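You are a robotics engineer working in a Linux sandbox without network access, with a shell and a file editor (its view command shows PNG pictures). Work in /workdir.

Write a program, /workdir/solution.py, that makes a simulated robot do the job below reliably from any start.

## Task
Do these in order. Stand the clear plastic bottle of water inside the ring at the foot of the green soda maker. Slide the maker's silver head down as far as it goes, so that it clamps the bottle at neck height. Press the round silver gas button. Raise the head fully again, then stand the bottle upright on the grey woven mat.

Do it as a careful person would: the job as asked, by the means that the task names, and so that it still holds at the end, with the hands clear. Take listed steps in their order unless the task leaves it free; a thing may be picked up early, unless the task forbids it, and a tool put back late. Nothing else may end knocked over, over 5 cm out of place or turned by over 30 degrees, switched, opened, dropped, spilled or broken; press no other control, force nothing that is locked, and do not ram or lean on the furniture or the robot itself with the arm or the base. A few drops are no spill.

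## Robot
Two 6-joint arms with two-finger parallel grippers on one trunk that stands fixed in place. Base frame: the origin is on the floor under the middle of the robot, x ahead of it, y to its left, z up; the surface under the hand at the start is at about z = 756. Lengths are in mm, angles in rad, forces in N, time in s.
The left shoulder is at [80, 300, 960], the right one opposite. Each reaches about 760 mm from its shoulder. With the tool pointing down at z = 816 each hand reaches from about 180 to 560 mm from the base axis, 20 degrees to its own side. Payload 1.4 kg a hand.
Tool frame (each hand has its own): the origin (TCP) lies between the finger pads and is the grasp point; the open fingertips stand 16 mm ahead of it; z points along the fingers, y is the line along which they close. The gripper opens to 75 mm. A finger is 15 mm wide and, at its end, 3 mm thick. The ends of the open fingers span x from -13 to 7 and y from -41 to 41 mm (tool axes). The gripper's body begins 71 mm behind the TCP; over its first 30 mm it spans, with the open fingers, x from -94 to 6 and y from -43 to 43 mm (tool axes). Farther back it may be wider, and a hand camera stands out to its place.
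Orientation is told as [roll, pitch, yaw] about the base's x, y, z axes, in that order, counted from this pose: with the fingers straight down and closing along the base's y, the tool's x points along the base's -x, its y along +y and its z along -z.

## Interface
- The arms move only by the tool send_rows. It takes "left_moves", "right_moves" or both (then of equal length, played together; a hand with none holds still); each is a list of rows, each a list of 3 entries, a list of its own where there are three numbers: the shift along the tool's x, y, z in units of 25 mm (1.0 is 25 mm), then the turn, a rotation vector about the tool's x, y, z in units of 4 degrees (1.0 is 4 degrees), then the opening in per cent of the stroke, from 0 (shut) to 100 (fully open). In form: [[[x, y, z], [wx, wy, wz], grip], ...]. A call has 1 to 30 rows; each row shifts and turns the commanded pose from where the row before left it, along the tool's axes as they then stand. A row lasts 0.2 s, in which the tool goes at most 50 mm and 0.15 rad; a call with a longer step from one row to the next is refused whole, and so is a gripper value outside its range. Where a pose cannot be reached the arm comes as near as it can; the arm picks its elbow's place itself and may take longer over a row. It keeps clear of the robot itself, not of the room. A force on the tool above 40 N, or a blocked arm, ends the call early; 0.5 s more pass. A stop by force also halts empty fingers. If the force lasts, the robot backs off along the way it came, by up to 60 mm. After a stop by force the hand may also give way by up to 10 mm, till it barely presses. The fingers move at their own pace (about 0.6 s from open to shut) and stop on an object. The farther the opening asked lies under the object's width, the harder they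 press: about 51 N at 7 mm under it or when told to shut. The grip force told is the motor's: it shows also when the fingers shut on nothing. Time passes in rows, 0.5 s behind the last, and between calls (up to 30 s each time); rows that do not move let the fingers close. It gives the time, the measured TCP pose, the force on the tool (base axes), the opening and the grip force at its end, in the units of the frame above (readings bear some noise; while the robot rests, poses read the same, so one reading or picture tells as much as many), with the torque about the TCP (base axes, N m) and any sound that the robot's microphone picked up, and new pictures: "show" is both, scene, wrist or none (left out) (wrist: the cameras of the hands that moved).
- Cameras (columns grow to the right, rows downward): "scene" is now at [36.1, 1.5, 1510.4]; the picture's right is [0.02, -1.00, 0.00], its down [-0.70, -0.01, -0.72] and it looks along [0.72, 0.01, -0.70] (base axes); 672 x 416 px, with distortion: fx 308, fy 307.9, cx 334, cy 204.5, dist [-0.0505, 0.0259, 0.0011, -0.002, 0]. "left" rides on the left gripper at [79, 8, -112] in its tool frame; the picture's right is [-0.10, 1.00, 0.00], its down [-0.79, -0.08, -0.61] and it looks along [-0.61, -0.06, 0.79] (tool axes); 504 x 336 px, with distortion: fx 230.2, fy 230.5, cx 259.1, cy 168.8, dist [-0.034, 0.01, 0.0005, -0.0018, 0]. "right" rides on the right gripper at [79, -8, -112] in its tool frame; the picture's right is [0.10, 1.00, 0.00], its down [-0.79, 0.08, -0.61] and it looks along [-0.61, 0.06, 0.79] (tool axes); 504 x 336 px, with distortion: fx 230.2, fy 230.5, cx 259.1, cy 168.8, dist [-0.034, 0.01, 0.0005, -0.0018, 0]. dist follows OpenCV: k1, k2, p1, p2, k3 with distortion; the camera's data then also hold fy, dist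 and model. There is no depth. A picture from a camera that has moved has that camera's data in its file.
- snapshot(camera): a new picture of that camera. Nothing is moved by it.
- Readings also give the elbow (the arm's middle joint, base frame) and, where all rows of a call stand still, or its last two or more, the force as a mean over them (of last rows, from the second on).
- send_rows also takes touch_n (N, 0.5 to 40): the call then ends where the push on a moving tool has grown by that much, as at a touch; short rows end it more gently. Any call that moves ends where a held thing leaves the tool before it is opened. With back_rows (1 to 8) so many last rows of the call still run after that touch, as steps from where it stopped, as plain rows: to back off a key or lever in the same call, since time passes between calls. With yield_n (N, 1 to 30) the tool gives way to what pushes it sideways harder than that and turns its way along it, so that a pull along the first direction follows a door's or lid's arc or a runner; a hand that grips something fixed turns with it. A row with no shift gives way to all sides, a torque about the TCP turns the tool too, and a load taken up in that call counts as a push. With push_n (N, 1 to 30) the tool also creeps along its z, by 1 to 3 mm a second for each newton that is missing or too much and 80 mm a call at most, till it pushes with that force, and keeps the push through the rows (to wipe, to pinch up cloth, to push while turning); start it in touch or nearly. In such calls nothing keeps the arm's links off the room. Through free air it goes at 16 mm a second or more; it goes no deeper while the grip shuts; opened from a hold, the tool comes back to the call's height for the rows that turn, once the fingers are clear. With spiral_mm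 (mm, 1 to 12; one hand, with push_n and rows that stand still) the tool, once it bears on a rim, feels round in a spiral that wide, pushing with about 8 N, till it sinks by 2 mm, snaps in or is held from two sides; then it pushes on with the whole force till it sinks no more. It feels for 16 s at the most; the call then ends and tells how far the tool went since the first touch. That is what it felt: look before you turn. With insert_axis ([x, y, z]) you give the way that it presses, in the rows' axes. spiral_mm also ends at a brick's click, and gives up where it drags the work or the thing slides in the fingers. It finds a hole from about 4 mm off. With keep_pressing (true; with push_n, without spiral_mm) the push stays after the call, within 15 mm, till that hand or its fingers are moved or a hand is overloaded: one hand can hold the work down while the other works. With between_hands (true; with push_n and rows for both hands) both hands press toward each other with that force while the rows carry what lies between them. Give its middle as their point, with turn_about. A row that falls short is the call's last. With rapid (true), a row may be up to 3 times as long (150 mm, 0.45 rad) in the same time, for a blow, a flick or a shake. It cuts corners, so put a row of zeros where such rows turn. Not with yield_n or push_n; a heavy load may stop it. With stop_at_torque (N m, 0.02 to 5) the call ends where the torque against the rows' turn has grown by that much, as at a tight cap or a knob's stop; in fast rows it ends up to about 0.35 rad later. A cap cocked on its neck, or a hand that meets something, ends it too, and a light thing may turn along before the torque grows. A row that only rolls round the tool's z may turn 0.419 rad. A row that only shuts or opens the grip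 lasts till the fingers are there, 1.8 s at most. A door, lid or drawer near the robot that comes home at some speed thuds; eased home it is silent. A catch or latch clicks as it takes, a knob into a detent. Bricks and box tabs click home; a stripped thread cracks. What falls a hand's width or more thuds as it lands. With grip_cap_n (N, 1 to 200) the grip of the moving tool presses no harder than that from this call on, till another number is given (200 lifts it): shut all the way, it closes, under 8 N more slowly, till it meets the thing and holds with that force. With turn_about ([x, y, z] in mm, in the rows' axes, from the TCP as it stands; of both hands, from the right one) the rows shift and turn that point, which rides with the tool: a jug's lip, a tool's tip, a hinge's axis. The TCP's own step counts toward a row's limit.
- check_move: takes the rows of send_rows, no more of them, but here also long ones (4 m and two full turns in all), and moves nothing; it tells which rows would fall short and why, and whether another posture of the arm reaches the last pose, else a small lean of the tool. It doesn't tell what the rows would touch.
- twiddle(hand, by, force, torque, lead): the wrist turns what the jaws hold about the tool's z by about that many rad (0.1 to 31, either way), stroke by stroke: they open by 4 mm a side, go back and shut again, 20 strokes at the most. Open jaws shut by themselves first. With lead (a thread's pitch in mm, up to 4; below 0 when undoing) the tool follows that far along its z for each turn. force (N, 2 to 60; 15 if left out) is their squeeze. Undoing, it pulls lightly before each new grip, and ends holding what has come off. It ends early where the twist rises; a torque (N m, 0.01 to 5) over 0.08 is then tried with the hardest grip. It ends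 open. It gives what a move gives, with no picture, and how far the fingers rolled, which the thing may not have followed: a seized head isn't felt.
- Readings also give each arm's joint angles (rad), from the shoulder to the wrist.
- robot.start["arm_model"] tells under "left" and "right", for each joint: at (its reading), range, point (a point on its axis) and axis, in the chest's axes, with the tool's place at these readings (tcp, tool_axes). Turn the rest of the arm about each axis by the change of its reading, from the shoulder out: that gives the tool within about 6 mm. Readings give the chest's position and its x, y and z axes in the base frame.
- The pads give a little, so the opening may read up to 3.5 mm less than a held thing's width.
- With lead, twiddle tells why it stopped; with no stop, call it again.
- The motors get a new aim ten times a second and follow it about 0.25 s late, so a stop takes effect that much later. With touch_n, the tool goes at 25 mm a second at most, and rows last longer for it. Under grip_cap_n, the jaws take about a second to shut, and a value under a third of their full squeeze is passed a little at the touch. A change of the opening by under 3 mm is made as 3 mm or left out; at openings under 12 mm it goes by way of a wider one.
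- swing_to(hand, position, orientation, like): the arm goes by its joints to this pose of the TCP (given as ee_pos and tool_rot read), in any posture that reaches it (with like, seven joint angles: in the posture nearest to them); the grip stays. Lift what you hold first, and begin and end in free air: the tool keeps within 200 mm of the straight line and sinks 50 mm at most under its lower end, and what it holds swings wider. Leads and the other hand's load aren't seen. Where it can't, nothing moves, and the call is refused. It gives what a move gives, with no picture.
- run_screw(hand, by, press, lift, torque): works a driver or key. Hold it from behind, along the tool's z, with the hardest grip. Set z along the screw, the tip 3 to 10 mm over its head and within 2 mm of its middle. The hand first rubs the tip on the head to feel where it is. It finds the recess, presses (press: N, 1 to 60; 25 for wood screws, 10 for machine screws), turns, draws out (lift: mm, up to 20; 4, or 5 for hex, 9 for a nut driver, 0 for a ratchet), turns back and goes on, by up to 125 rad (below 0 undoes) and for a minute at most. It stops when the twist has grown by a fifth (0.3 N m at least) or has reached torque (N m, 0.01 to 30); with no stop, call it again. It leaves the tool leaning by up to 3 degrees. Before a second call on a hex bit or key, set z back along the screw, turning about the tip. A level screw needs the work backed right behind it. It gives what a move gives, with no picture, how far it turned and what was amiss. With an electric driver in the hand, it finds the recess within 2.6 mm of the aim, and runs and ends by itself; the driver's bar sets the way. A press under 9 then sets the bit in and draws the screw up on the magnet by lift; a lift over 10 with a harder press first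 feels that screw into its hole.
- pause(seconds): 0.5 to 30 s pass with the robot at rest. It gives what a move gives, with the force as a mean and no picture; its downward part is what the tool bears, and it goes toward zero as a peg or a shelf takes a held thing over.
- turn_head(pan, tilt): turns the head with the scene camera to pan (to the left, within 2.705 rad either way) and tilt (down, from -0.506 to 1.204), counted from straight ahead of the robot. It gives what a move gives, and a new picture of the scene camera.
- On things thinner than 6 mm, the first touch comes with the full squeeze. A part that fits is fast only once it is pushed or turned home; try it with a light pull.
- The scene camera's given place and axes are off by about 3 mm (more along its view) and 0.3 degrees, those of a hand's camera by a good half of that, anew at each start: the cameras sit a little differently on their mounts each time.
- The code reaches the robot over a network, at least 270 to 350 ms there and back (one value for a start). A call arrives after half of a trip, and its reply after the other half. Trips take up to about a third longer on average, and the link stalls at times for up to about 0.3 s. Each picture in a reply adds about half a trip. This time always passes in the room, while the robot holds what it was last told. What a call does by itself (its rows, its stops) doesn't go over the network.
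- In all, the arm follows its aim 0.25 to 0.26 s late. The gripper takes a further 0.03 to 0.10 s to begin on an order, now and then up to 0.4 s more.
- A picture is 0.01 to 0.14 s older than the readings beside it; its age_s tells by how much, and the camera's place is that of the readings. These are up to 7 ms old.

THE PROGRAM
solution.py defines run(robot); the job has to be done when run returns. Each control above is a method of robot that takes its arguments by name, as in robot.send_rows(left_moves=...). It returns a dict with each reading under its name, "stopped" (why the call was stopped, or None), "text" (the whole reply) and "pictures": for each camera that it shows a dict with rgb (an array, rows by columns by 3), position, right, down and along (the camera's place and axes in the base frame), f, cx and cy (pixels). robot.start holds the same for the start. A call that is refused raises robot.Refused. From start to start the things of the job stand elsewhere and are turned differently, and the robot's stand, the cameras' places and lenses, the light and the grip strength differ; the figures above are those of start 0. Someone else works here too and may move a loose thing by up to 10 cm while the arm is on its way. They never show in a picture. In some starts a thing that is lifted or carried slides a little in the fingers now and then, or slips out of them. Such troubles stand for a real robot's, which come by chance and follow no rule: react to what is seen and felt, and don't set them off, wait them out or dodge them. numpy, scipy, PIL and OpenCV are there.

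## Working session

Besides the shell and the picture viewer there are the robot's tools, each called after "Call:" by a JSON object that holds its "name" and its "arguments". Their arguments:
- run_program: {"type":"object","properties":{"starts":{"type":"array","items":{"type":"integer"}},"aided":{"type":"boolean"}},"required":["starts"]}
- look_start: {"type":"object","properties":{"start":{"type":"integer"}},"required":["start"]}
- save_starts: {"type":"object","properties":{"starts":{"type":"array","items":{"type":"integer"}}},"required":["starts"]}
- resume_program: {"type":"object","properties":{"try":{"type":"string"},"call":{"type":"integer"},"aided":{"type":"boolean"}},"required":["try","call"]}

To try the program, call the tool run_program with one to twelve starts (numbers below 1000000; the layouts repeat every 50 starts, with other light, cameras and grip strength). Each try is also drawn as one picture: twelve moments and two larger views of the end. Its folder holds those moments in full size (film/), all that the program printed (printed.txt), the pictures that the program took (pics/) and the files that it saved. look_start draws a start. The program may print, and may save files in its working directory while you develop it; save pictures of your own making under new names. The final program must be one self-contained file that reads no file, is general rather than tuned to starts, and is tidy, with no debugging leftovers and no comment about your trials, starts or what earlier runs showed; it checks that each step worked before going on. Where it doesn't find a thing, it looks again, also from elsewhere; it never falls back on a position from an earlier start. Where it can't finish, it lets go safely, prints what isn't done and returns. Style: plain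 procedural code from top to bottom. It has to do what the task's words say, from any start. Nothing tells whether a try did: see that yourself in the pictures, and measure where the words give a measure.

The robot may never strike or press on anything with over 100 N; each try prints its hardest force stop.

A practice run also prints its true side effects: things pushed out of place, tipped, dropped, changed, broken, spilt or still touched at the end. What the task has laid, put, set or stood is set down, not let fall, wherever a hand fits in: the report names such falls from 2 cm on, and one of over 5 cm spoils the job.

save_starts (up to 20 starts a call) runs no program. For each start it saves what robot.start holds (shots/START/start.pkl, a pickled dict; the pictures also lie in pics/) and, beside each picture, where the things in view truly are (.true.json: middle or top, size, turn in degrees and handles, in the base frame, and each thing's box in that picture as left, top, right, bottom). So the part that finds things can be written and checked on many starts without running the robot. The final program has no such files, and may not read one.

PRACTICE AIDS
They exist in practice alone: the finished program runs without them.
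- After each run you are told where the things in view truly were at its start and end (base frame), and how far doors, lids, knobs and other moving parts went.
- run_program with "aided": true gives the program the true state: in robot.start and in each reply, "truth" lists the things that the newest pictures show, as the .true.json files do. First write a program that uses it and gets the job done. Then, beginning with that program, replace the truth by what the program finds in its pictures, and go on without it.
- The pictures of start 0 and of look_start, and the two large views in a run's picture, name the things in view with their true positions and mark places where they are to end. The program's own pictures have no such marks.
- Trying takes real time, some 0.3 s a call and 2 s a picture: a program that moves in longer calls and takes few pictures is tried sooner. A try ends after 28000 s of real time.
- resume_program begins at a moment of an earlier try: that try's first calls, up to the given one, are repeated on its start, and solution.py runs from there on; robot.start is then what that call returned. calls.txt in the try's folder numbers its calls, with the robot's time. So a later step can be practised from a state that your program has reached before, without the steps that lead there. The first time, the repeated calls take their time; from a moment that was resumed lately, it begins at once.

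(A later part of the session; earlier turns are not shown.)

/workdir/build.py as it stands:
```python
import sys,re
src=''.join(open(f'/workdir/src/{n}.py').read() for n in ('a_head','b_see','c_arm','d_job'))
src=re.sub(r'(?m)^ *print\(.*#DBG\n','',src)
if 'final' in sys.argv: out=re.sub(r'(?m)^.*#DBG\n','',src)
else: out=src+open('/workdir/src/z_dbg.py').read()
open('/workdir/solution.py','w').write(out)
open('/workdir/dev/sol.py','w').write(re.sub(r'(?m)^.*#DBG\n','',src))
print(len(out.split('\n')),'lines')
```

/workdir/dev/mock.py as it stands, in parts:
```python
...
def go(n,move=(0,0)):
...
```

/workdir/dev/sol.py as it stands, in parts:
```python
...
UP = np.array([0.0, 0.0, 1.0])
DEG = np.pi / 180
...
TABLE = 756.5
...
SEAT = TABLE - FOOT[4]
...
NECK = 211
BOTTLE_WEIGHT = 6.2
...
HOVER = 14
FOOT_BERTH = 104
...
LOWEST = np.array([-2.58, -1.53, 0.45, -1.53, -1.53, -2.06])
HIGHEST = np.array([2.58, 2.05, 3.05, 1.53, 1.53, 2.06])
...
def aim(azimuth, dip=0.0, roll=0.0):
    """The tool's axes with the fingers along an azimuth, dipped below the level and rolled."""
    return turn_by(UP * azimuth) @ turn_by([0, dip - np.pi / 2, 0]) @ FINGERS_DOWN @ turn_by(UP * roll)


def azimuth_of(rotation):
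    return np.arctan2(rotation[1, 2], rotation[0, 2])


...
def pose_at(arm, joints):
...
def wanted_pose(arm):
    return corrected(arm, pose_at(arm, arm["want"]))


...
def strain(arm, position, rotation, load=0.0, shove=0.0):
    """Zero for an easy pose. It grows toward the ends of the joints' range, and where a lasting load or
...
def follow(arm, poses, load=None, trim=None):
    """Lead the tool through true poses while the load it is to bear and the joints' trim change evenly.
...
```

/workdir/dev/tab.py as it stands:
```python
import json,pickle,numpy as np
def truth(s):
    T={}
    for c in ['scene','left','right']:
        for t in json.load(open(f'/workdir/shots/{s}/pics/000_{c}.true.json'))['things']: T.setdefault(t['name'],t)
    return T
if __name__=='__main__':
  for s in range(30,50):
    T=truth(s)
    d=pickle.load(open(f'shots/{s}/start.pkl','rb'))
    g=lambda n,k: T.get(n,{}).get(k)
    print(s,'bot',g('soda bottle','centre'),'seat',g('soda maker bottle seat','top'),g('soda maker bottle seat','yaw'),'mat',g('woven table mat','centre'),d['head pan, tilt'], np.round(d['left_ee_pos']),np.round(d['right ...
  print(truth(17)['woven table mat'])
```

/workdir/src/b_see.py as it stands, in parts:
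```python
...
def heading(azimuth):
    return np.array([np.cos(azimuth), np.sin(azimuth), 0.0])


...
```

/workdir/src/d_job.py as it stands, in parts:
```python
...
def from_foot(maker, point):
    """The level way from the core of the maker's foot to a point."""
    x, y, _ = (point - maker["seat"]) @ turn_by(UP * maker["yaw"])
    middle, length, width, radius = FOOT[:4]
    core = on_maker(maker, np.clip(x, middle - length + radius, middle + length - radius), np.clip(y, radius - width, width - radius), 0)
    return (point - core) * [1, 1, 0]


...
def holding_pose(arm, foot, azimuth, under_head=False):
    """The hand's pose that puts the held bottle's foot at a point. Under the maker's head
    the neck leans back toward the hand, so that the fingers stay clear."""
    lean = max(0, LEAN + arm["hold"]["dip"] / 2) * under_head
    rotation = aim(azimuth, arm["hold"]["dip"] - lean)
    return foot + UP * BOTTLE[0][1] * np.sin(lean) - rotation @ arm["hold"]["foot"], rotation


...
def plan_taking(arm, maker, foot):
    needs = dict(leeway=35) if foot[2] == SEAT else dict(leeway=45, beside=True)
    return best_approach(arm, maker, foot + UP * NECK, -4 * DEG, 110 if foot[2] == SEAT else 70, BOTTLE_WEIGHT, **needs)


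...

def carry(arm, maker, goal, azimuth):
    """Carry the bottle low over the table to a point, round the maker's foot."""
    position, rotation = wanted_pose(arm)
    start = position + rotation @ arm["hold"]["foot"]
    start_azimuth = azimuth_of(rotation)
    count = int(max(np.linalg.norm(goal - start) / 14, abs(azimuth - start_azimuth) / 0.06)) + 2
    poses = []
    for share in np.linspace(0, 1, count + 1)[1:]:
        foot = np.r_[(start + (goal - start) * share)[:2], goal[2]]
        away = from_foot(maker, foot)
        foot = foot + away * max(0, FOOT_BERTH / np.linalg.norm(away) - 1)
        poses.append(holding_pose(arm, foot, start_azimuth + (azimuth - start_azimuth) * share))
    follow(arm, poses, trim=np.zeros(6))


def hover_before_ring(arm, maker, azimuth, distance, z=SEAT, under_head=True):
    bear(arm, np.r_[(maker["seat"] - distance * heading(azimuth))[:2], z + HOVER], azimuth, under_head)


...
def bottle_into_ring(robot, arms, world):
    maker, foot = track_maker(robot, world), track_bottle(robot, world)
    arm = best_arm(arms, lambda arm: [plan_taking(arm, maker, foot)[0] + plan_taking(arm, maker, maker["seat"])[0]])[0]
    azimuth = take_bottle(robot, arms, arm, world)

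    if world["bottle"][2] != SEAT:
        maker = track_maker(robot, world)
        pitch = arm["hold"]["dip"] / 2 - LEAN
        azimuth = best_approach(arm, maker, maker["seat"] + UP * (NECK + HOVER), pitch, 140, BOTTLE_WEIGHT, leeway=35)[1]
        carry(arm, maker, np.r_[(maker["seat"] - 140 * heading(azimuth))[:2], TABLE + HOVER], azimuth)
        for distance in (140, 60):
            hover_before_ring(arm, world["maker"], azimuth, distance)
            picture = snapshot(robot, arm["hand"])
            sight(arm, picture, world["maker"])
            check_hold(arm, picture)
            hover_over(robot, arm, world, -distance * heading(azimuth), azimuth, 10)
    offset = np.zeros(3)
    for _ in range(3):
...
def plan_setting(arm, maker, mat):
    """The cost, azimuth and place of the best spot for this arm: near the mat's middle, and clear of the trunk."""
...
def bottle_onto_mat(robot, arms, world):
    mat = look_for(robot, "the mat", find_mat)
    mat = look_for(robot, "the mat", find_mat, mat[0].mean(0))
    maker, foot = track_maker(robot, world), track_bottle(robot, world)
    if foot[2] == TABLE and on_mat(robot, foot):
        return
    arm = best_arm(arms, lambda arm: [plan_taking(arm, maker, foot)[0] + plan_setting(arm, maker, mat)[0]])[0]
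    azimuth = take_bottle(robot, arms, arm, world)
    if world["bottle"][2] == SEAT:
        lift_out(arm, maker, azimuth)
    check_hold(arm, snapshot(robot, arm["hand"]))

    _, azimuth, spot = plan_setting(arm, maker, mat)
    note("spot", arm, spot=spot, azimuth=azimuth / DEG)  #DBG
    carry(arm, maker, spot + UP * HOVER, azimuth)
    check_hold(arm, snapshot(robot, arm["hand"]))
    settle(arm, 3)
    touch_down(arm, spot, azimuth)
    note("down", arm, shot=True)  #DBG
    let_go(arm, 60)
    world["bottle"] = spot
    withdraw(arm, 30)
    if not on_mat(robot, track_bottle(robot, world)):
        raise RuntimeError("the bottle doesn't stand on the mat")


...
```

Call:
{"name": "look_start", "arguments": {"start": 17}}

```text
time_s: 0.0
left_ee_pos: [484.9, 196.5, 885.6]
left_tool_rot: [0.004, -0.005, -0.009]
left_ft_force: [-0.5, -0.8, 0.4]
left_torque: [-0.01, 0.0, 0.02]
left_width: 75.0
left_grasp_force: 0.1
left_joint angles: [0.22, 0.901, 0.0, 0.901, 1.335, 1.576, 0.211]
left_elbow: [281.1, 250.1, 1124.1]
right_ee_pos: [398.6, -298.2, 884.4]
right_tool_rot: [0.004, -0.005, 0.008]
right_ft_force: [0.1, 0.5, 0.1]
right_torque: [0.0, -0.01, 0.0]
right_width: 75.0
right_grasp_force: 0.0
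right_joint angles: [0.003, 0.468, 0.0, 1.627, 1.04, 1.567, -0.005]
right_elbow: [199.0, -299.0, 1196.0]
chest position: [0.0, 0.0, 960.0]
chest axes: [[1.0, 0.0, 0.0], [0.0, 1.0, 0.0], [0.0, 0.0, 1.0]]
head pan, tilt: [0.838, 0.885]
pictures: runs/022_start17/pics/000_scene.png, runs/022_start17/pics/000_right.png, runs/022_start17/pics/000_left.png
```

View /workdir/runs/022_start17/pics/000_scene.png

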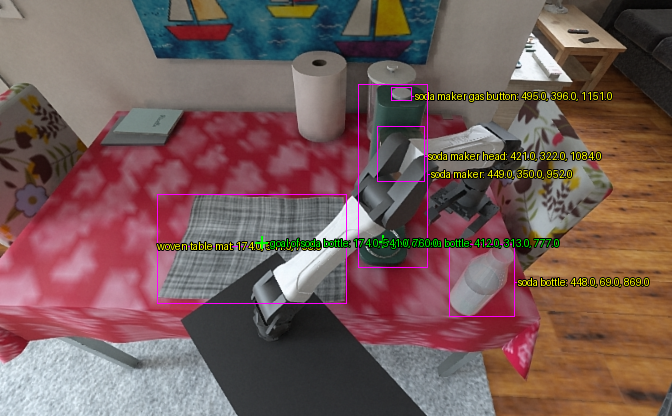

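```bash
cd /workdir; sed -i 's/-4 \* DEG, 110 if foot\[2\] == SEAT else 70, BOTTLE_WEIGHT/-4 * DEG, 140 if foot[2] == SEAT else 70, BOTTLE_WEIGHT/' src/d_job.py; python build.py; cd dev; python mock.py 17 32 42 8 0 11 | cut -c1-300
```

```text
1174 lines
17 [412. 313.] 135c 43p 272s L3.2 L0.0/-15/12 L0.0/0/12 L1.8/-15/3 H0/-46/-1 L6.8 in113 bottl:q=-149 bottl:told=0 bottl:-dip=-2 bottl:-lag=-75 lower:q=-2 lower:told=0 bottl:head=1 bottl:q=-108 bottl:told=0 
32 [512. -70.] 131c 42p 262s L2.4 L0.3/-60/12 L1.2/-45/6 R2.8/65/-3 H1/-55/35 L1.8 in153 raise:col=17 
42 [512. -20.] 130c 42p 258s L2.5 L0.0/-60/12 L0.2/-40/12 L4.5/-65/-3 H1/55/35 L1.6 in162 raise:col=17 bottl:q=4 
8 [512. -20.] 132c 42p 260s R2.2 R0.0/60/12 R0.0/45/12 R3.7/65/-3 H1/-55/35 L1.6 in162 raise:col=17 bottl:q=4 
0 [512. -70.] 132c 42p 259s R1.2 R0.0/60/12 R0.0/45/12 R2.8/65/-3 H1/-55/35 L1.8 in153 raise:col=17 
11 [ 562. -120.] 132c 42p 259s R0.8 R0.0/60/12 R0.4/35/12 R3.4/60/-5 H1/-55/35 L3.4 in160 
```

```bash
cd /workdir; python - <<'E'
def sub(s,a,b):
    assert s.count(a)==1,(s.count(a),a)
    return s.replace(a,b)
s=open('src/d_job.py').read()
a=s.index('def carry('); b=s.index('def hover_before_ring(')
s=s[:a]+'''def route(maker, start, start_azimuth, goal, azimuth):
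    """The bottle's foot and the hand's azimuth along a way low over the table, round the maker's foot."""
    count = int(max(np.linalg.norm(goal - start) / 14, abs(azimuth - start_azimuth) / 0.06)) + 2
    way = []
    for share in np.linspace(0, 1, count + 1)[1:]:
        foot = np.r_[(start + (goal - start) * share)[:2], TABLE + HOVER]
        away = from_foot(maker, foot)
        foot = foot + away * max(0, FOOT_BERTH / np.linalg.norm(away) - 1)
        way.append((foot, start_azimuth + (azimuth - start_azimuth) * share))
    return way


def plan_carrying(arm, maker, foot, cost, azimuth, goal):
    """The cost of taking the bottle and carrying it to a goal, given the cost and azimuth there."""
    taking, start_azimuth, _ = plan_taking(arm, maker, foot)
    start, goal = (point - 140 * heading(a) * (point[2] == SEAT) for point, a in ((foot, start_azimuth), (goal, azimuth)))
    way = route(maker, start, start_azimuth, goal, azimuth)
    return [taking + cost + max(strain(arm, point + UP * NECK, aim(a, 6 * DEG), BOTTLE_WEIGHT) for point, a in way) / 2]


def carry(arm, maker, goal, azimuth):
    position, rotation = wanted_pose(arm)
    way = route(maker, position + rotation @ arm["hold"]["foot"], azimuth_of(rotation), goal, azimuth)
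    follow(arm, [holding_pose(arm, *point) for point in way], trim=np.zeros(6))


'''+s[b:]
s=sub(s,'''lambda arm: [plan_taking(arm, maker, foot)[0] + plan_taking(arm, maker, maker["seat"])[0]])[0]''','''lambda arm: plan_carrying(arm, maker, foot, *plan_taking(arm, maker, maker["seat"])[:2], maker["seat"]))[0]''')
s=sub(s,'''lambda arm: [plan_taking(arm, maker, foot)[0] + plan_setting(arm, maker, mat)[0]])[0]''','''lambda arm: plan_carrying(arm, maker, foot, *plan_setting(arm, maker, mat)))[0]''')
s=sub(s,'''carry(arm, maker, np.r_[(maker["seat"] - 140 * heading(azimuth))[:2], TABLE + HOVER], azimuth)''','''carry(arm, maker, maker["seat"] - 140 * heading(azimuth), azimuth)''')
s=sub(s,'''carry(arm, maker, spot + UP * HOVER, azimuth)''','''carry(arm, maker, spot, azimuth)''')
open('src/d_job.py','w').write(s)
E
python build.py; cd dev; python mock.py 17 32 42 8 0 11 21 45 | cut -c1-300
```

```text
1185 lines
17 [412. 313.] 121c 41p 243s R5.2 L0.0/-15/12 L0.0/0/12 L1.8/-15/3 H0/-46/-1 L7.0 in113 bottl:head=1 bottl:q=-108 bottl:told=0 
32 [512. -70.] 132c 42p 259s R2.7 R0.0/60/12 R0.0/45/12 R2.8/65/-3 H1/-55/35 L1.8 in153 raise:col=17 
42 [512. -20.] 132c 42p 260s R2.9 R0.0/60/12 R0.0/45/12 R3.7/65/-3 H1/-55/35 L1.6 in162 raise:col=17 bottl:q=4 
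8 [512. -20.] 132c 42p 260s R2.2 R0.0/60/12 R0.0/45/12 R3.7/65/-3 H1/-55/35 L1.6 in162 raise:col=17 bottl:q=4 
0 [512. -70.] 132c 42p 260s R1.2 R0.0/60/12 R0.0/45/12 R2.8/65/-3 H1/-55/35 L1.8 in153 raise:col=17 
11 [ 562. -120.] 132c 42p 259s R0.8 R0.0/60/12 R0.4/35/12 R3.4/60/-5 H1/-55/35 L3.4 in160 
21 [512. -70.] 132c 42p 260s R2.5 R0.0/60/12 R0.0/45/12 R2.8/65/-3 H1/-55/35 L1.8 in153 surve:bot=0 raise:col=17 
45 [ 512. -120.] 132c 42p 260s R2.6 R0.0/60/12 R0.0/45/12 R1.9/60/-3 H1/-55/35 L2.9 in162 surve:bot=2 
```

```bash
cd /workdir/dev; cat > z11.py <<'E'
import mock,sol,sys,numpy as np
from sol import *
c0=mock.R.check
def check(s,a,q):
    c0(s,a,q)
    room=np.minimum(q-LOWEST,HIGHEST-q).min()
    if room<0.0:
        fr=sys._getframe(3); names=[]
        while fr and len(names)<6: names.append(fr.f_code.co_name); fr=fr.f_back
        p,R=pose_at(a,q); print(s.step,a['hand'],names[:5],p.round(),round(azimuth_of(R)/DEG),np.round(q*100))
mock.R.check=check
b0=sol.best_arm
def ba(arms,plan):
    print([(a['hand'],round(plan(a)[0],1)) for a in arms]); return b0(arms,plan)
sol.best_arm=ba
mock.go(int(sys.argv[1]))
E
python z11.py 17 | cut -c1-200
```

```text
17 [412. 313.] 121c 41p 243s R5.2 L0.0/-15/12 L0.0/0/12 L1.8/-15/3 H0/-46/-1 L7.0 in113 bottl:head=1 bottl:q=-108 bottl:told=0 [('right', np.float64(5.2)), ('left', np.float64(5.5))]
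[('right', np.float64(17.8)), ('left', np.float64(0.0))]
[('right', np.float64(35.9)), ('left', np.float64(0.0))]
[('right', np.float64(27.3)), 
```

```bash
cd /workdir/dev; sed -i 's/    if room<0.0:/    if room<0.0 and not OUT.append(0):/; s/print(s.step,a\[.hand.\],names\[:5\],p.round(),round(azimuth_of(R)\/DEG),np.round(q\*100))/print(s.step,a["hand"],names[:5],p.round(),round(azimuth_of(R)\/DEG),np.round(q*100),file=sys.stderr)/; s/^c0=/OUT=[];c0=/; s/for a in arms\]); return/for a in arms],file=sys.stderr); return/' z11.py; python z11.py 17 2>&1 | cut -c1-200
```

```text
[('right', np.float64(5.2)), ('left', np.float64(5.5))]
[('right', np.float64(17.8)), ('left', np.float64(0.0))]
[('right', np.float64(35.9)), ('left', np.float64(0.0))]
[('right', np.float64(27.3)), ('left', np.float64(1.8))]
[('right', np.float64(39.7)), ('left', np.float64(7.0))]
bottle_onto_mat left ['follow', 'move', 'bear', 'hover_before_ring', 'lift_out'] [ 284.  360. 1004.] -20 [ 105.  -75.  306.  -89. -140.  -15.]
bottle_onto_mat left ['follow', 'move', 'bear', 'hover_before_ring', 'lift_out'] [ 276.  362. 1004.] -20 [ 112.  -71.  308. -105. -146.  -24.]
bottle_onto_mat left ['follow', 'move', 'bear', 'hover_before_ring', 'lift_out'] [ 268.  365. 1004.] -20 [ 118.  -41.  313. -172. -152.  -57.]
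bottle_onto_mat left ['follow', 'move', 'bear', 'hover_before_ring', 'lift_out'] [ 260.  368. 1004.] -20 [ 125.   21.  273.  259. -154. -232.]
bottle_onto_mat left ['follow', 'move', 'bear', 'hover_before_ring', 'lift_out'] [ 252.  371. 1004.] -20 [ 131.   11.  261.  227. -148. -286.]
bottle_onto_mat left ['follow', 'move', 'bear', 'hover_before_ring', 'lift_out'] [ 284.  360. 1004.] -20 [ 105.  -75.  306.  -89. -140.  -15.]
bottle_onto_mat left ['follow', 'move', 'bear', 'hover_before_ring', 'lift_out'] [ 276.  362. 1004.] -20 [ 112.  -71.  308. -105. -146.  -24.]
bottle_onto_mat left ['follow', 'move', 'bear', 'hover_before_ring', 'lift_out'] [ 268.  365. 1004.] -20 [ 118.  -41.  313. -172. -152.  -57.]
bottle_onto_mat left ['follow', 'move', 'bear', 'hover_before_ring', 'lift_out'] [ 260.  368. 1004.] -20 [ 125.   21.  273.  259. -154. -232.]
bottle_onto_mat left ['follow', 'move', 'bear', 'hover_before_ring', 'lift_out'] [ 252.  371. 1004.] -20 [ 131.   11.  261.  227. -148. -286.]
bottle_onto_mat left ['follow', 'move', 'bear', 'hover_before_ring', 'lift_out'] [ 257.  369. 1000.] -20 [ 126.    4.  257.  211. -153.  314.]
bottle_onto_mat left ['follow', 'move', 'bear', 'hover_before_ring', 'lift_out'] [262. 368. 995.] -20 [ 121.  -66.  270.   71. -154.  118.]
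bottle_onto_mat left ['follow', 'move', 'bear', 'hover_before_ring', 'lift_out'] [ 257.  369. 1000.] -20 [ 126.    4.  257.  211. -153.  314.]
bottle_onto_mat left ['follow', 'move', 'bear', 'hover_before_ring', 'lift_out'] [262. 368. 995.] -20 [ 121.  -66.  270.   71. -154.  118.]
17 [412. 313.] 121c 41p 243s R5.2 L0.0/-15/12 L0.0/0/12 L1.8/-15/3 H0/-46/-1 L7.0 in113 bottl:head=1 bottl:q=-108 bottl:told=0 
```

Call:
{"name": "run_program", "arguments": {"starts": [56,61,82,92,71,85,93,98,95,103,90,67], "aided": true}}

```text
start 56: the program ran to its end; ended at 326 s after 180 calls; force stops 0; side effects: none; picture: runs/023_start56/film.png
truly, at the start (base frame, mm): soda bottle middle [418.0, -278.0, 869.0], turned 65.0 degrees; soda maker bottle seat top [512.0, -70.0, 777.0], turned -90.0 degrees; soda maker head middle [525.0, -70.0, 1084.0], slid to 0.8 (shut 0.0, open 58.0); soda maker gas button middle [630.0, -70.0, 1151.0], slid to -0.0 (shut 0.0, open 3.0); woven table mat middle [505.0, 260.0, 758.0], its own corners [[665.0, 502.0, 758.0], [334.0, 488.0, 760.0], [351.0, 27.0, 758.0], [682.0, 41.0, 759.0]], 100% lying open; soda maker middle [565.0, -70.0, 952.0], turned -90.0 degrees
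truly, at the end (base frame, mm): soda bottle middle [514.0, 234.0, 870.0], turned 134.0 degrees; soda maker bottle seat top [509.0, -67.0, 777.0], turned -91.0 degrees; soda maker head middle [522.0, -67.0, 1084.0], slid to 0.0 (shut 0.0, open 58.0); soda maker gas button middle [627.0, -69.0, 1151.0], slid to -0.0 (shut 0.0, open 3.0); woven table mat middle [505.0, 260.0, 758.0], its own corners [[665.0, 502.0, 758.0], [334.0, 488.0, 760.0], [351.0, 27.0, 758.0], [682.0, 41.0, 759.0]], 100% lying open
truly, parts that move: soda maker head slides from 0 (shut) to 58 (open) mm: 0.8 at the start, 0 to 58 on the way, 0 at the end; soda maker gas button slides from 0 (shut) to 3 (open) mm: -0 at the start, -0 to 1.2 on the way, -0 at the end
Trouble, trying to stand the bottle on the mat: the bottle has left the fingers
Done: the water is fizzed and the bottle stands on the mat.

start 61: the program ran to its end; ended at 330 s after 194 calls; force stops 0; side effects: none; picture: runs/023_start61/film.png
truly, at the start (base frame, mm): soda bottle middle [528.0, -300.0, 869.0], turned 173.0 degrees; soda maker bottle seat top [562.0, -120.0, 777.0], turned -90.0 degrees; soda maker head middle [575.0, -120.0, 1084.0], slid to 0.8 (shut 0.0, open 58.0); soda maker gas button middle [680.0, -120.0, 1151.0], slid to -0.0 (shut 0.0, open 3.0); woven table mat middle [555.0, 210.0, 758.0], its own corners [[715.0, 452.0, 758.0], [384.0, 438.0, 760.0], [401.0, -23.0, 758.0], [732.0, -9.0, 759.0]], 100% lying open
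truly, at the end (base frame, mm): soda bottle middle [550.0, 200.0, 870.0], turned -130.0 degrees; soda maker bottle seat top [561.0, -110.0, 777.0], turned -93.0 degrees; soda maker head middle [574.0, -111.0, 1084.0], slid to 0.3 (shut 0.0, open 58.0); soda maker gas button middle [679.0, -117.0, 1151.0], slid to -0.0 (shut 0.0, open 3.0); woven table mat middle [555.0, 210.0, 758.0], its own corners [[715.0, 452.0, 758.0], [384.0, 438.0, 760.0], [401.0, -23.0, 758.0], [732.0, -9.0, 759.0]], 100% lying open
truly, parts that move: soda maker head slides from 0 (shut) to 58 (open) mm: 0.8 at the start, 0.2 to 58 on the way, 0.3 at the end; soda maker gas button slides from 0 (shut) to 3 (open) mm: -0 at the start, -0 to 3 on the way, -0 at the end
Done: the water is fizzed and the bottle stands on the mat.

start 82: the program ran to its end; ended at 313 s after 168 calls; force stops 0; side effects: none; picture: runs/023_start82/film.png
truly, at the start (base frame, mm): soda bottle middle [357.0, -177.0, 869.0], turned 102.0 degrees; soda maker bottle seat top [512.0, -70.0, 777.0], turned -90.0 degrees; soda maker head middle [525.0, -70.0, 1084.0], slid to 0.8 (shut 0.0, open 58.0); soda maker gas button middle [630.0, -70.0, 1151.0], slid to -0.0 (shut 0.0, open 3.0); woven table mat middle [505.0, 260.0, 758.0], its own corners [[665.0, 502.0, 758.0], [334.0, 488.0, 760.0], [351.0, 27.0, 758.0], [682.0, 41.0, 759.0]], 100% lying open; soda maker middle [565.0, -70.0, 952.0], turned -90.0 degrees
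truly, at the end (base frame, mm): soda bottle middle [491.0, 252.0, 870.0], turned 156.0 degrees; soda maker bottle seat top [512.0, -70.0, 777.0], turned -90.0 degrees; soda maker head middle [525.0, -70.0, 1084.0], slid to 0.2 (shut 0.0, open 58.0); soda maker gas button middle [630.0, -70.0, 1151.0], slid to -0.0 (shut 0.0, open 3.0); woven table mat middle [505.0, 260.0, 758.0], its own corners [[665.0, 502.0, 758.0], [334.0, 488.0, 760.0], [351.0, 27.0, 758.0], [682.0, 41.0, 759.0]], 100% lying open
truly, parts that move: soda maker head slides from 0 (shut) to 58 (open) mm: 0.8 at the start, 0.1 to 58 on the way, 0.2 at the end; soda maker gas button slides from 0 (shut) to 3 (open) mm: -0 at the start, -0 to 3 on the way, -0 at the end
Done: the water is fizzed and the bottle stands on the mat.

start 92: the program ran to its end; ended at 323 s after 181 calls; force stops 0; side effects: none; picture: runs/023_start92/film.png
truly, at the start (base frame, mm): soda bottle middle [369.0, -261.0, 869.0], turned -128.0 degrees; soda maker bottle seat top [512.0, -20.0, 777.0], turned -90.0 degrees; soda maker head middle [525.0, -20.0, 1084.0], slid to 0.8 (shut 0.0, open 58.0); soda maker gas button middle [630.0, -20.0, 1151.0], slid to -0.0 (shut 0.0, open 3.0); woven table mat middle [505.0, 310.0, 758.0], its own corners [[665.0, 552.0, 758.0], [334.0, 538.0, 760.0], [351.0, 77.0, 758.0], [682.0, 91.0, 759.0]], 100% lying open; soda maker middle [565.0, -20.0, 952.0], turned -90.0 degrees; flowered dining chair middle [775.0, -312.0, 492.0], turned -180.0 degrees
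truly, at the end (base frame, mm): soda bottle middle [485.0, 313.0, 870.0], turned -45.0 degrees; soda maker bottle seat top [512.0, -20.0, 777.0], turned -90.0 degrees; soda maker head middle [525.0, -20.0, 1084.0], slid to 0.2 (shut 0.0, open 58.0); soda maker gas button middle [630.0, -20.0, 1151.0], slid to -0.0 (shut 0.0, open 3.0); woven table mat middle [505.0, 310.0, 758.0], its own corners [[665.0, 552.0, 758.0], [334.0, 538.0, 760.0], [351.0, 77.0, 758.0], [682.0, 91.0, 759.0]], 100% lying open
truly, parts that move: soda maker head slides from 0 (shut) to 58 (open) mm: 0.8 at the start, 0 to 58 on the way, 0.2 at the end; soda maker gas button slides from 0 (shut) to 3 (open) mm: -0 at the start, -0 to 3 on the way, -0 at the end
Done: the water is fizzed and the bottle stands on the mat.

start 71: the program ran to its end; ended at 292 s after 171 calls; force stops 0; side effects: none; picture: runs/023_start71/film.png
truly, at the start (base frame, mm): soda bottle middle [386.0, -286.0, 869.0], turned -99.0 degrees; soda maker bottle seat top [512.0, -70.0, 777.0], turned -90.0 degrees; soda maker head middle [525.0, -70.0, 1084.0], slid to 0.8 (shut 0.0, open 58.0); soda maker gas button middle [630.0, -70.0, 1151.0], slid to -0.0 (shut 0.0, open 3.0); woven table mat middle [505.0, 260.0, 758.0], its own corners [[665.0, 502.0, 758.0], [334.0, 488.0, 760.0], [351.0, 27.0, 758.0], [682.0, 41.0, 759.0]], 100% lying open; soda maker middle [565.0, -70.0, 952.0], turned -90.0 degrees
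truly, at the end (base frame, mm): soda bottle middle [542.0, 249.0, 870.0], turned -21.0 degrees; soda maker bottle seat top [512.0, -70.0, 777.0], turned -90.0 degrees; soda maker head middle [525.0, -70.0, 1084.0], slid to 0.1 (shut 0.0, open 58.0); soda maker gas button middle [630.0, -70.0, 1151.0], slid to -0.0 (shut 0.0, open 3.0); woven table mat middle [505.0, 260.0, 758.0], its own corners [[665.0, 502.0, 758.0], [334.0, 488.0, 760.0], [351.0, 27.0, 758.0], [682.0, 41.0, 759.0]], 100% lying open
truly, parts that move: soda maker head slides from 0 (shut) to 58 (open) mm: 0.8 at the start, 0 to 58 on the way, 0.1 at the end; soda maker gas button slides from 0 (shut) to 3 (open) mm: -0 at the start, -0 to 3 on the way, -0 at the end
Done: the water is fizzed and the bottle stands on the mat.

start 85: the program ran to its end; ended at 361 s after 201 calls; force stops 0; side effects: none; picture: runs/023_start85/film.png
truly, at the start (base frame, mm): soda bottle middle [407.0, -280.0, 869.0], turned 167.0 degrees; soda maker bottle seat top [512.0, -70.0, 777.0], turned -90.0 degrees; soda maker head middle [525.0, -70.0, 1084.0], slid to 0.8 (shut 0.0, open 58.0); soda maker gas button middle [630.0, -70.0, 1151.0], slid to -0.0 (shut 0.0, open 3.0); woven table mat middle [505.0, 260.0, 758.0], its own corners [[665.0, 502.0, 758.0], [334.0, 488.0, 760.0], [351.0, 27.0, 758.0], [682.0, 41.0, 759.0]], 100% lying open; soda maker middle [565.0, -70.0, 952.0], turned -90.0 degrees
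truly, at the end (base frame, mm): soda bottle middle [485.0, 260.0, 870.0], turned -105.0 degrees; soda maker bottle seat top [511.0, -71.0, 777.0], turned -90.0 degrees; soda maker head middle [524.0, -71.0, 1084.0], slid to 0.1 (shut 0.0, open 58.0); soda maker gas button middle [629.0, -70.0, 1151.0], slid to -0.0 (shut 0.0, open 3.0); woven table mat middle [505.0, 260.0, 758.0], its own corners [[665.0, 502.0, 758.0], [334.0, 488.0, 760.0], [351.0, 27.0, 758.0], [682.0, 41.0, 759.0]], 100% lying open
truly, parts that move: soda maker head slides from 0 (shut) to 58 (open) mm: 0.8 at the start, 0 to 58 on the way, 0.1 at the end; soda maker gas button slides from 0 (shut) to 3 (open) mm: -0 at the start, -0 to 1.6 on the way, -0 at the end
Trouble, trying to stand the bottle on the mat: the bottle has left the fingers
Done: the water is fizzed and the bottle stands on the mat.

start 93: the program ran to its end; ended at 293 s after 158 calls; force stops 0; side effects: none; picture: runs/023_start93/film.png
truly, at the start (base frame, mm): soda bottle middle [409.0, -324.0, 869.0], turned -177.0 degrees; soda maker bottle seat top [512.0, -70.0, 777.0], turned -90.0 degrees; soda maker head middle [525.0, -70.0, 1084.0], slid to 0.8 (shut 0.0, open 58.0); soda maker gas button middle [630.0, -70.0, 1151.0], slid to -0.0 (shut 0.0, open 3.0); woven table mat middle [505.0, 260.0, 758.0], its own corners [[665.0, 502.0, 758.0], [334.0, 488.0, 760.0], [351.0, 27.0, 758.0], [682.0, 41.0, 759.0]], 100% lying open; soda maker middle [565.0, -70.0, 952.0], turned -90.0 degrees
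truly, at the end (base frame, mm): soda bottle middle [493.0, 251.0, 870.0], turned -110.0 degrees; soda maker bottle seat top [512.0, -70.0, 777.0], turned -90.0 degrees; soda maker head middle [525.0, -70.0, 1084.0], slid to 0.2 (shut 0.0, open 58.0); soda maker gas button middle [630.0, -70.0, 1151.0], slid to -0.0 (shut 0.0, open 3.0); woven table mat middle [505.0, 260.0, 758.0], its own corners [[665.0, 502.0, 758.0], [334.0, 488.0, 760.0], [351.0, 27.0, 758.0], [682.0, 41.0, 759.0]], 100% lying open
truly, parts that move: soda maker head slides from 0 (shut) to 58 (open) mm: 0.8 at the start, 0 to 58 on the way, 0.2 at the end; soda maker gas button slides from 0 (shut) to 3 (open) mm: -0 at the start, -0 to 1.6 on the way, -0 at the end
Done: the water is fizzed and the bottle stands on the mat.

start 98: the program ran to its end; ended at 340 s after 183 calls; force stops 0; side effects: none; picture: runs/023_start98/film.png
truly, at the start (base frame, mm): soda bottle middle [412.0, -343.0, 869.0], turned 135.0 degrees; soda maker bottle seat top [512.0, -70.0, 777.0], turned -90.0 degrees; soda maker head middle [525.0, -70.0, 1084.0], slid to 0.8 (shut 0.0, open 58.0); soda maker gas button middle [630.0, -70.0, 1151.0], slid to -0.0 (shut 0.0, open 3.0); woven table mat middle [505.0, 260.0, 758.0], its own corners [[665.0, 502.0, 758.0], [334.0, 488.0, 760.0], [351.0, 27.0, 758.0], [682.0, 41.0, 759.0]], 100% lying open; soda maker middle [565.0, -70.0, 952.0], turned -90.0 degrees
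truly, at the end (base frame, mm): soda bottle middle [505.0, 258.0, 870.0], turned -153.0 degrees; soda maker bottle seat top [512.0, -70.0, 777.0], turned -90.0 degrees; soda maker head middle [525.0, -70.0, 1084.0], slid to 0.2 (shut 0.0, open 58.0); soda maker gas button middle [630.0, -70.0, 1151.0], slid to -0.0 (shut 0.0, open 3.0); woven table mat middle [505.0, 260.0, 758.0], its own corners [[665.0, 502.0, 758.0], [334.0, 488.0, 760.0], [351.0, 27.0, 758.0], [682.0, 41.0, 759.0]], 100% lying open
truly, parts that move: soda maker head slides from 0 (shut) to 58 (open) mm: 0.8 at the start, 0 to 58 on the way, 0.2 at the end; soda maker gas button slides from 0 (shut) to 3 (open) mm: -0 at the start, -0 to 3 on the way, -0 at the end
Trouble, trying to raise the head: the hand's camera can't confirm where the hand is
Done: the water is fizzed and the bottle stands on the mat.

start 95: the program ran to its end; ended at 360 s after 188 calls; force stops 0; side effects: none; picture: runs/023_start95/film.png
truly, at the start (base frame, mm): soda bottle middle [382.0, -351.0, 869.0], turned 87.0 degrees; soda maker bottle seat top [512.0, -120.0, 777.0], turned -90.0 degrees; soda maker head middle [525.0, -120.0, 1084.0], slid to 0.8 (shut 0.0, open 58.0); soda maker gas button middle [630.0, -120.0, 1151.0], slid to -0.0 (shut 0.0, open 3.0); woven table mat middle [505.0, 210.0, 758.0], its own corners [[665.0, 452.0, 758.0], [334.0, 438.0, 760.0], [351.0, -23.0, 758.0], [682.0, -9.0, 759.0]], 100% lying open; soda maker middle [565.0, -120.0, 952.0], turned -90.0 degrees
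truly, at the end (base frame, mm): soda bottle middle [497.0, 217.0, 870.0], turned 155.0 degrees; soda maker bottle seat top [512.0, -120.0, 777.0], turned -90.0 degrees; soda maker head middle [525.0, -120.0, 1084.0], slid to 0.2 (shut 0.0, open 58.0); soda maker gas button middle [630.0, -120.0, 1151.0], slid to -0.0 (shut 0.0, open 3.0); woven table mat middle [505.0, 210.0, 758.0], its own corners [[665.0, 452.0, 758.0], [334.0, 438.0, 760.0], [351.0, -23.0, 758.0], [682.0, -9.0, 759.0]], 100% lying open
truly, parts that move: soda maker head slides from 0 (shut) to 58 (open) mm: 0.8 at the start, 0 to 58 on the way, 0.2 at the end; soda maker gas button slides from 0 (shut) to 3 (open) mm: -0 at the start, -0 to 3 on the way, -0 at the end
Done: the water is fizzed and the bottle stands on the mat.

start 103: the program ran to its end; ended at 300 s after 164 calls; force stops 0; side effects: none; picture: runs/023_start103/film.png
truly, at the start (base frame, mm): soda bottle middle [501.0, -236.0, 869.0], turned -40.0 degrees; soda maker bottle seat top [562.0, -20.0, 777.0], turned -90.0 degrees; soda maker head middle [575.0, -20.0, 1084.0], slid to 0.8 (shut 0.0, open 58.0); soda maker gas button middle [680.0, -20.0, 1151.0], slid to -0.0 (shut 0.0, open 3.0); woven table mat middle [555.0, 310.0, 758.0], its own corners [[715.0, 552.0, 758.0], [384.0, 538.0, 760.0], [401.0, 77.0, 758.0], [732.0, 91.0, 759.0]], 100% lying open; soda maker middle [615.0, -20.0, 952.0], turned -90.0 degrees
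truly, at the end (base frame, mm): soda bottle middle [533.0, 317.0, 870.0], turned 36.0 degrees; soda maker bottle seat top [562.0, -20.0, 777.0], turned -90.0 degrees; soda maker head middle [575.0, -20.0, 1084.0], slid to 0.1 (shut 0.0, open 58.0); soda maker gas button middle [680.0, -20.0, 1151.0], slid to -0.0 (shut 0.0, open 3.0); woven table mat middle [555.0, 310.0, 758.0], its own corners [[715.0, 552.0, 758.0], [384.0, 538.0, 760.0], [401.0, 77.0, 758.0], [732.0, 91.0, 759.0]], 100% lying open
truly, parts that move: soda maker head slides from 0 (shut) to 58 (open) mm: 0.8 at the start, -0 to 58 on the way, 0.1 at the end; soda maker gas button slides from 0 (shut) to 3 (open) mm: -0 at the start, -0 to 3 on the way, -0 at the end
Done: the water is fizzed and the bottle stands on the mat.

start 90: the program ran to its end; ended at 313 s after 163 calls; force stops 0; side effects: none; picture: runs/023_start90/film.png
truly, at the start (base frame, mm): soda bottle middle [438.0, -168.0, 869.0], turned 145.0 degrees; soda maker bottle seat top [562.0, -20.0, 777.0], turned -90.0 degrees; soda maker head middle [575.0, -20.0, 1084.0], slid to 0.8 (shut 0.0, open 58.0); soda maker gas button middle [680.0, -20.0, 1151.0], slid to -0.0 (shut 0.0, open 3.0); woven table mat middle [555.0, 310.0, 758.0], its own corners [[715.0, 552.0, 758.0], [384.0, 538.0, 760.0], [401.0, 77.0, 758.0], [732.0, 91.0, 759.0]], 100% lying open; soda maker middle [615.0, -20.0, 952.0], turned -90.0 degrees
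truly, at the end (base frame, mm): soda bottle middle [533.0, 297.0, 870.0], turned -147.0 degrees; soda maker bottle seat top [562.0, -20.0, 777.0], turned -90.0 degrees; soda maker head middle [575.0, -20.0, 1084.0], slid to 0.2 (shut 0.0, open 58.0); soda maker gas button middle [680.0, -20.0, 1151.0], slid to -0.0 (shut 0.0, open 3.0); woven table mat middle [555.0, 310.0, 758.0], its own corners [[715.0, 552.0, 758.0], [384.0, 538.0, 760.0], [401.0, 77.0, 758.0], [732.0, 91.0, 759.0]], 100% lying open
truly, parts that move: soda maker head slides from 0 (shut) to 58 (open) mm: 0.8 at the start, 0 to 58 on the way, 0.2 at the end; soda maker gas button slides from 0 (shut) to 3 (open) mm: -0 at the start, -0 to 3 on the way, -0 at the end
Done: the water is fizzed and the bottle stands on the mat.

start 67: the program ran to its end; ended at 221 s after 90 calls; force stops 0; side effects: soda bottle tipped; spilled 323 ml or g; soda bottle was dropped, not set down; something was spilt; picture: runs/023_start67/film.png
truly, at the start (base frame, mm): soda bottle middle [448.0, 69.0, 869.0], turned -93.0 degrees; soda maker bottle seat top [412.0, 313.0, 777.0], turned -45.0 degrees; soda maker head middle [421.0, 322.0, 1084.0], slid to 0.8 (shut 0.0, open 58.0); soda maker gas button middle [495.0, 396.0, 1151.0], slid to -0.0 (shut 0.0, open 3.0); woven table mat middle [174.0, 541.0, 758.0], its own corners [[116.0, 825.0, 758.0], [-109.0, 581.0, 760.0], [229.0, 267.0, 758.0], [453.0, 511.0, 759.0]], 100% lying open; soda maker middle [449.0, 350.0, 952.0], turned -45.0 degrees
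truly, at the end (base frame, mm): soda bottle middle [582.0, 227.0, 46.0], turned 67.0 degrees; soda maker bottle seat top [412.0, 309.0, 777.0], turned -44.0 degrees; soda maker head middle [421.0, 318.0, 1084.0], slid to 0.9 (shut 0.0, open 58.0); woven table mat middle [174.0, 541.0, 758.0], its own corners [[116.0, 825.0, 758.0], [-109.0, 581.0, 760.0], [229.0, 267.0, 758.0], [453.0, 511.0, 759.0]], 100% lying open; soda maker middle [449.0, 347.0, 952.0], turned -44.0 degrees
truly, parts that move: soda maker head slides from 0 (shut) to 58 (open) mm: 0.8 at the start, 0.8 to 0.9 on the way, 0.9 at the end; soda maker gas button slides from 0 (shut) to 3 (open) mm: -0 at the start, -0 to -0 on the way, -0 at the end
Trouble, trying to stand the bottle in the ring: the bottle or the ring is not where it should be
Trouble, drawing the left hand back: it found no way there; nothing moved
Trouble, trying to stand the bottle in the ring: the bottle is nowhere in sight
Trouble, trying to stand the bottle in the ring: the bottle is nowhere in sight
Trouble, trying to stand the bottle in the ring: the bottle is nowhere in sight
Trouble, trying to stand the bottle in the ring: the bottle is nowhere in sight
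Not done: stand the bottle in the ring; slide the head down; press the gas button; raise the head; stand the bottle on the mat
```

```bash
cd /workdir; for s in 56 85 93 61 82 71; do echo == $s; python dev/rl.py 23 $s push,step | grep -A3 "gas button" | grep push | cut -c1-140; done; python dev/rl.py 23 67 | sed 's/maker=/m=/; s/score=/s=/g; s/held=([^)]*)//' | cut -c1-210 | head -32
```

```text
== 56
71 123s push R [ 621.  -86. 1164.] force=15 gone=-0.55 clicked=True stop=None hp=[]
99 181s push R [ 549. -100. 1043.] force=18 gone=2.02 clicked=False stop=None hp=[array([561. , -25.8, 803. ])]
== 85
80 134s push R [ 611.  -76. 1164.] force=15 gone=-0.41 clicked=True stop=None hp=[]
109 192s push R [ 536.  -92. 1043.] force=18 gone=2.15 clicked=False stop=None hp=[array([540.6, -10.9, 779.9])]
== 93
76 132s push R [ 627.  -79. 1163.] force=15 gone=0.38 clicked=True stop=None hp=[]
103 189s push R [ 549.  -95. 1043.] force=18 gone=1.89 clicked=False stop=None hp=[array([559.4, -18.1, 792.5])]
== 61
112 174s push R [ 671. -128. 1162.] force=15 gone=1.10 clicked=True stop=None hp=[]
139 231s push R [ 595. -141. 1063.] force=18 gone=21.74 clicked=False stop=None hp=[array([604.4, -60.9, 780.1])]
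== 82
83 138s push R [ 612.  -82. 1165.] force=15 gone=-1.43 clicked=False stop=None hp=[]
84 141s push R [ 615.  -78. 1165.] force=18 gone=-1.73 clicked=False stop=None hp=[]
85 145s push R [ 613.  -80. 1165.] force=21 gone=-1.33 clicked=False stop=None hp=[]
== 71
91 145s push R [ 625.  -83. 1164.] force=15 gone=-0.19 clicked=True stop=None hp=[]
117 199s push R [ 552. -100. 1062.] force=18 gone=21.14 clicked=False stop=None hp=[array([556.6, -19.3, 782.1])]
0 0s step name=find the soda maker and the bottle
8 17s step name=stand the bottle in the ring
9 20s maker m=[421.8 311.8]/45.4/0 s=0.53 drop=1.28 |TRUE [412.0, 313.0, 777.0] 45.0 0.8
10 22s bottle foot=[458.8  65.3 756.5] s=0.65 |TRUE b-s [  36. -244.] tilt 0 z 757.0
10 22s plan L [ 330.  576. 1302.] cost=5.51 rest=[]
13 27s sight L [ 295.  304. 1119.] sh [ 8. -7. -6.] tn [ 0.2  1.4 -0.8] s=0.50 bs=0
16 33s bottle foot=None s=0.17 |TRUE b-s [  36. -244.] tilt 0 z 757.0
18 37s sight L [398.  66. 967.] sh [22. -6. -5.] tn [ 3.5  1.1 -0.2] s=0.45 bs=0.52
20 39s sight L [385.  68. 965.] sh [21. -5. -6.] tn [ 3.8  1.4 -0. ] s=0.43 bs=0.50
21 39s bottle foot=None s=0.31 |TRUE b-s [  36. -244.] tilt 0 z 757.0
23 44s sight L [428.  66. 965.] sh [17. -6. -9.] tn [ 3.6  0.7 -0.5] s=0.45 bs=0.51
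26 48s taken L [457.  64. 968.] |TRUE b-s [  36. -243.] tilt 0 z 757.0
29 51s hold L [456.  65. 985.] slid=[0.5 0.9 1.9] turned=[ 0.2 -0.4  0. ] s=0.46 |TRUE b-s [  35. -243.] tilt 0 z 771.0
31 56s maker m=[417.7 308.9]/45.0/0 s=0.33 drop=0.42 |TRUE [412.0, 313.0, 777.0] 45.0 0.8
35 67s sight L [ 266.  260. 1031.] sh [12. -5.  2.] tn [ 2.9  0.1 -1.1] s=0.30 bs=0
36 67s hold L [ 266.  260. 1031.] slid=[ 2.  -2.9  1.8] turned=[ 0.3 -0.4  0. ] s=0.42 |TRUE b-s [-160.   -4.] tilt 27 z 818.0
41 74s ring L [ 276.  244. 1052.] m=[417.8 308.6]/45.0/0 s=0.39 seen=[273.3 325.  850.2] axis=ax[  6.9 -19.6]  bs=0.08 |TRUE b-s [-151.  -27.] tilt 21 z 832.0
41 74s trouble text=the bottle or the ring is not where it should be
49 90s step name=stand the bottle in the ring
50 92s maker m=[422.1 311.3]/45.6/0 s=0.48 drop=2.32 |TRUE [412.0, 313.0, 777.0] 45.0 0.8
51 94s bottle foot=None s=0.10 |TRUE b-s [170. -86.] tilt 90 z 0.0
52 98s bottle foot=None s=0.11 |TRUE b-s [170. -86.] tilt 90 z 0.0
53 102s bottle foot=None s=0.11 |TRUE b-s [170. -86.] tilt 90 z 0.0
54 106s bottle foot=None s=0.00 |TRUE b-s [170. -86.] tilt 90 z 0.0
55 109s bottle foot=None s=0.13 |TRUE b-s [170. -86.] tilt 90 z 0.0
56 113s bottle foot=None s=0.00 |TRUE b-s [170. -86.] tilt 90 z 0.0
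57 116s bottle foot=None s=0.14 |TRUE b-s [170. -86.] tilt 90 z 0.0
58 120s bottle foot=None s=0.10 |TRUE b-s [170. -86.] tilt 90 z 0.0
58 120s trouble text=the bottle is nowhere in sight
63 129s step name=stand the bottle in the ring
64 131s maker m=[422.  307.8]/46.4/0 s=0.51 drop=1.47 |TRUE [412.0, 309.0, 777.0] 46.0 0.9
65 134s bottle foot=None s=0.16 |TRUE b-s [170. -82.] tilt 90 z 0.0
```

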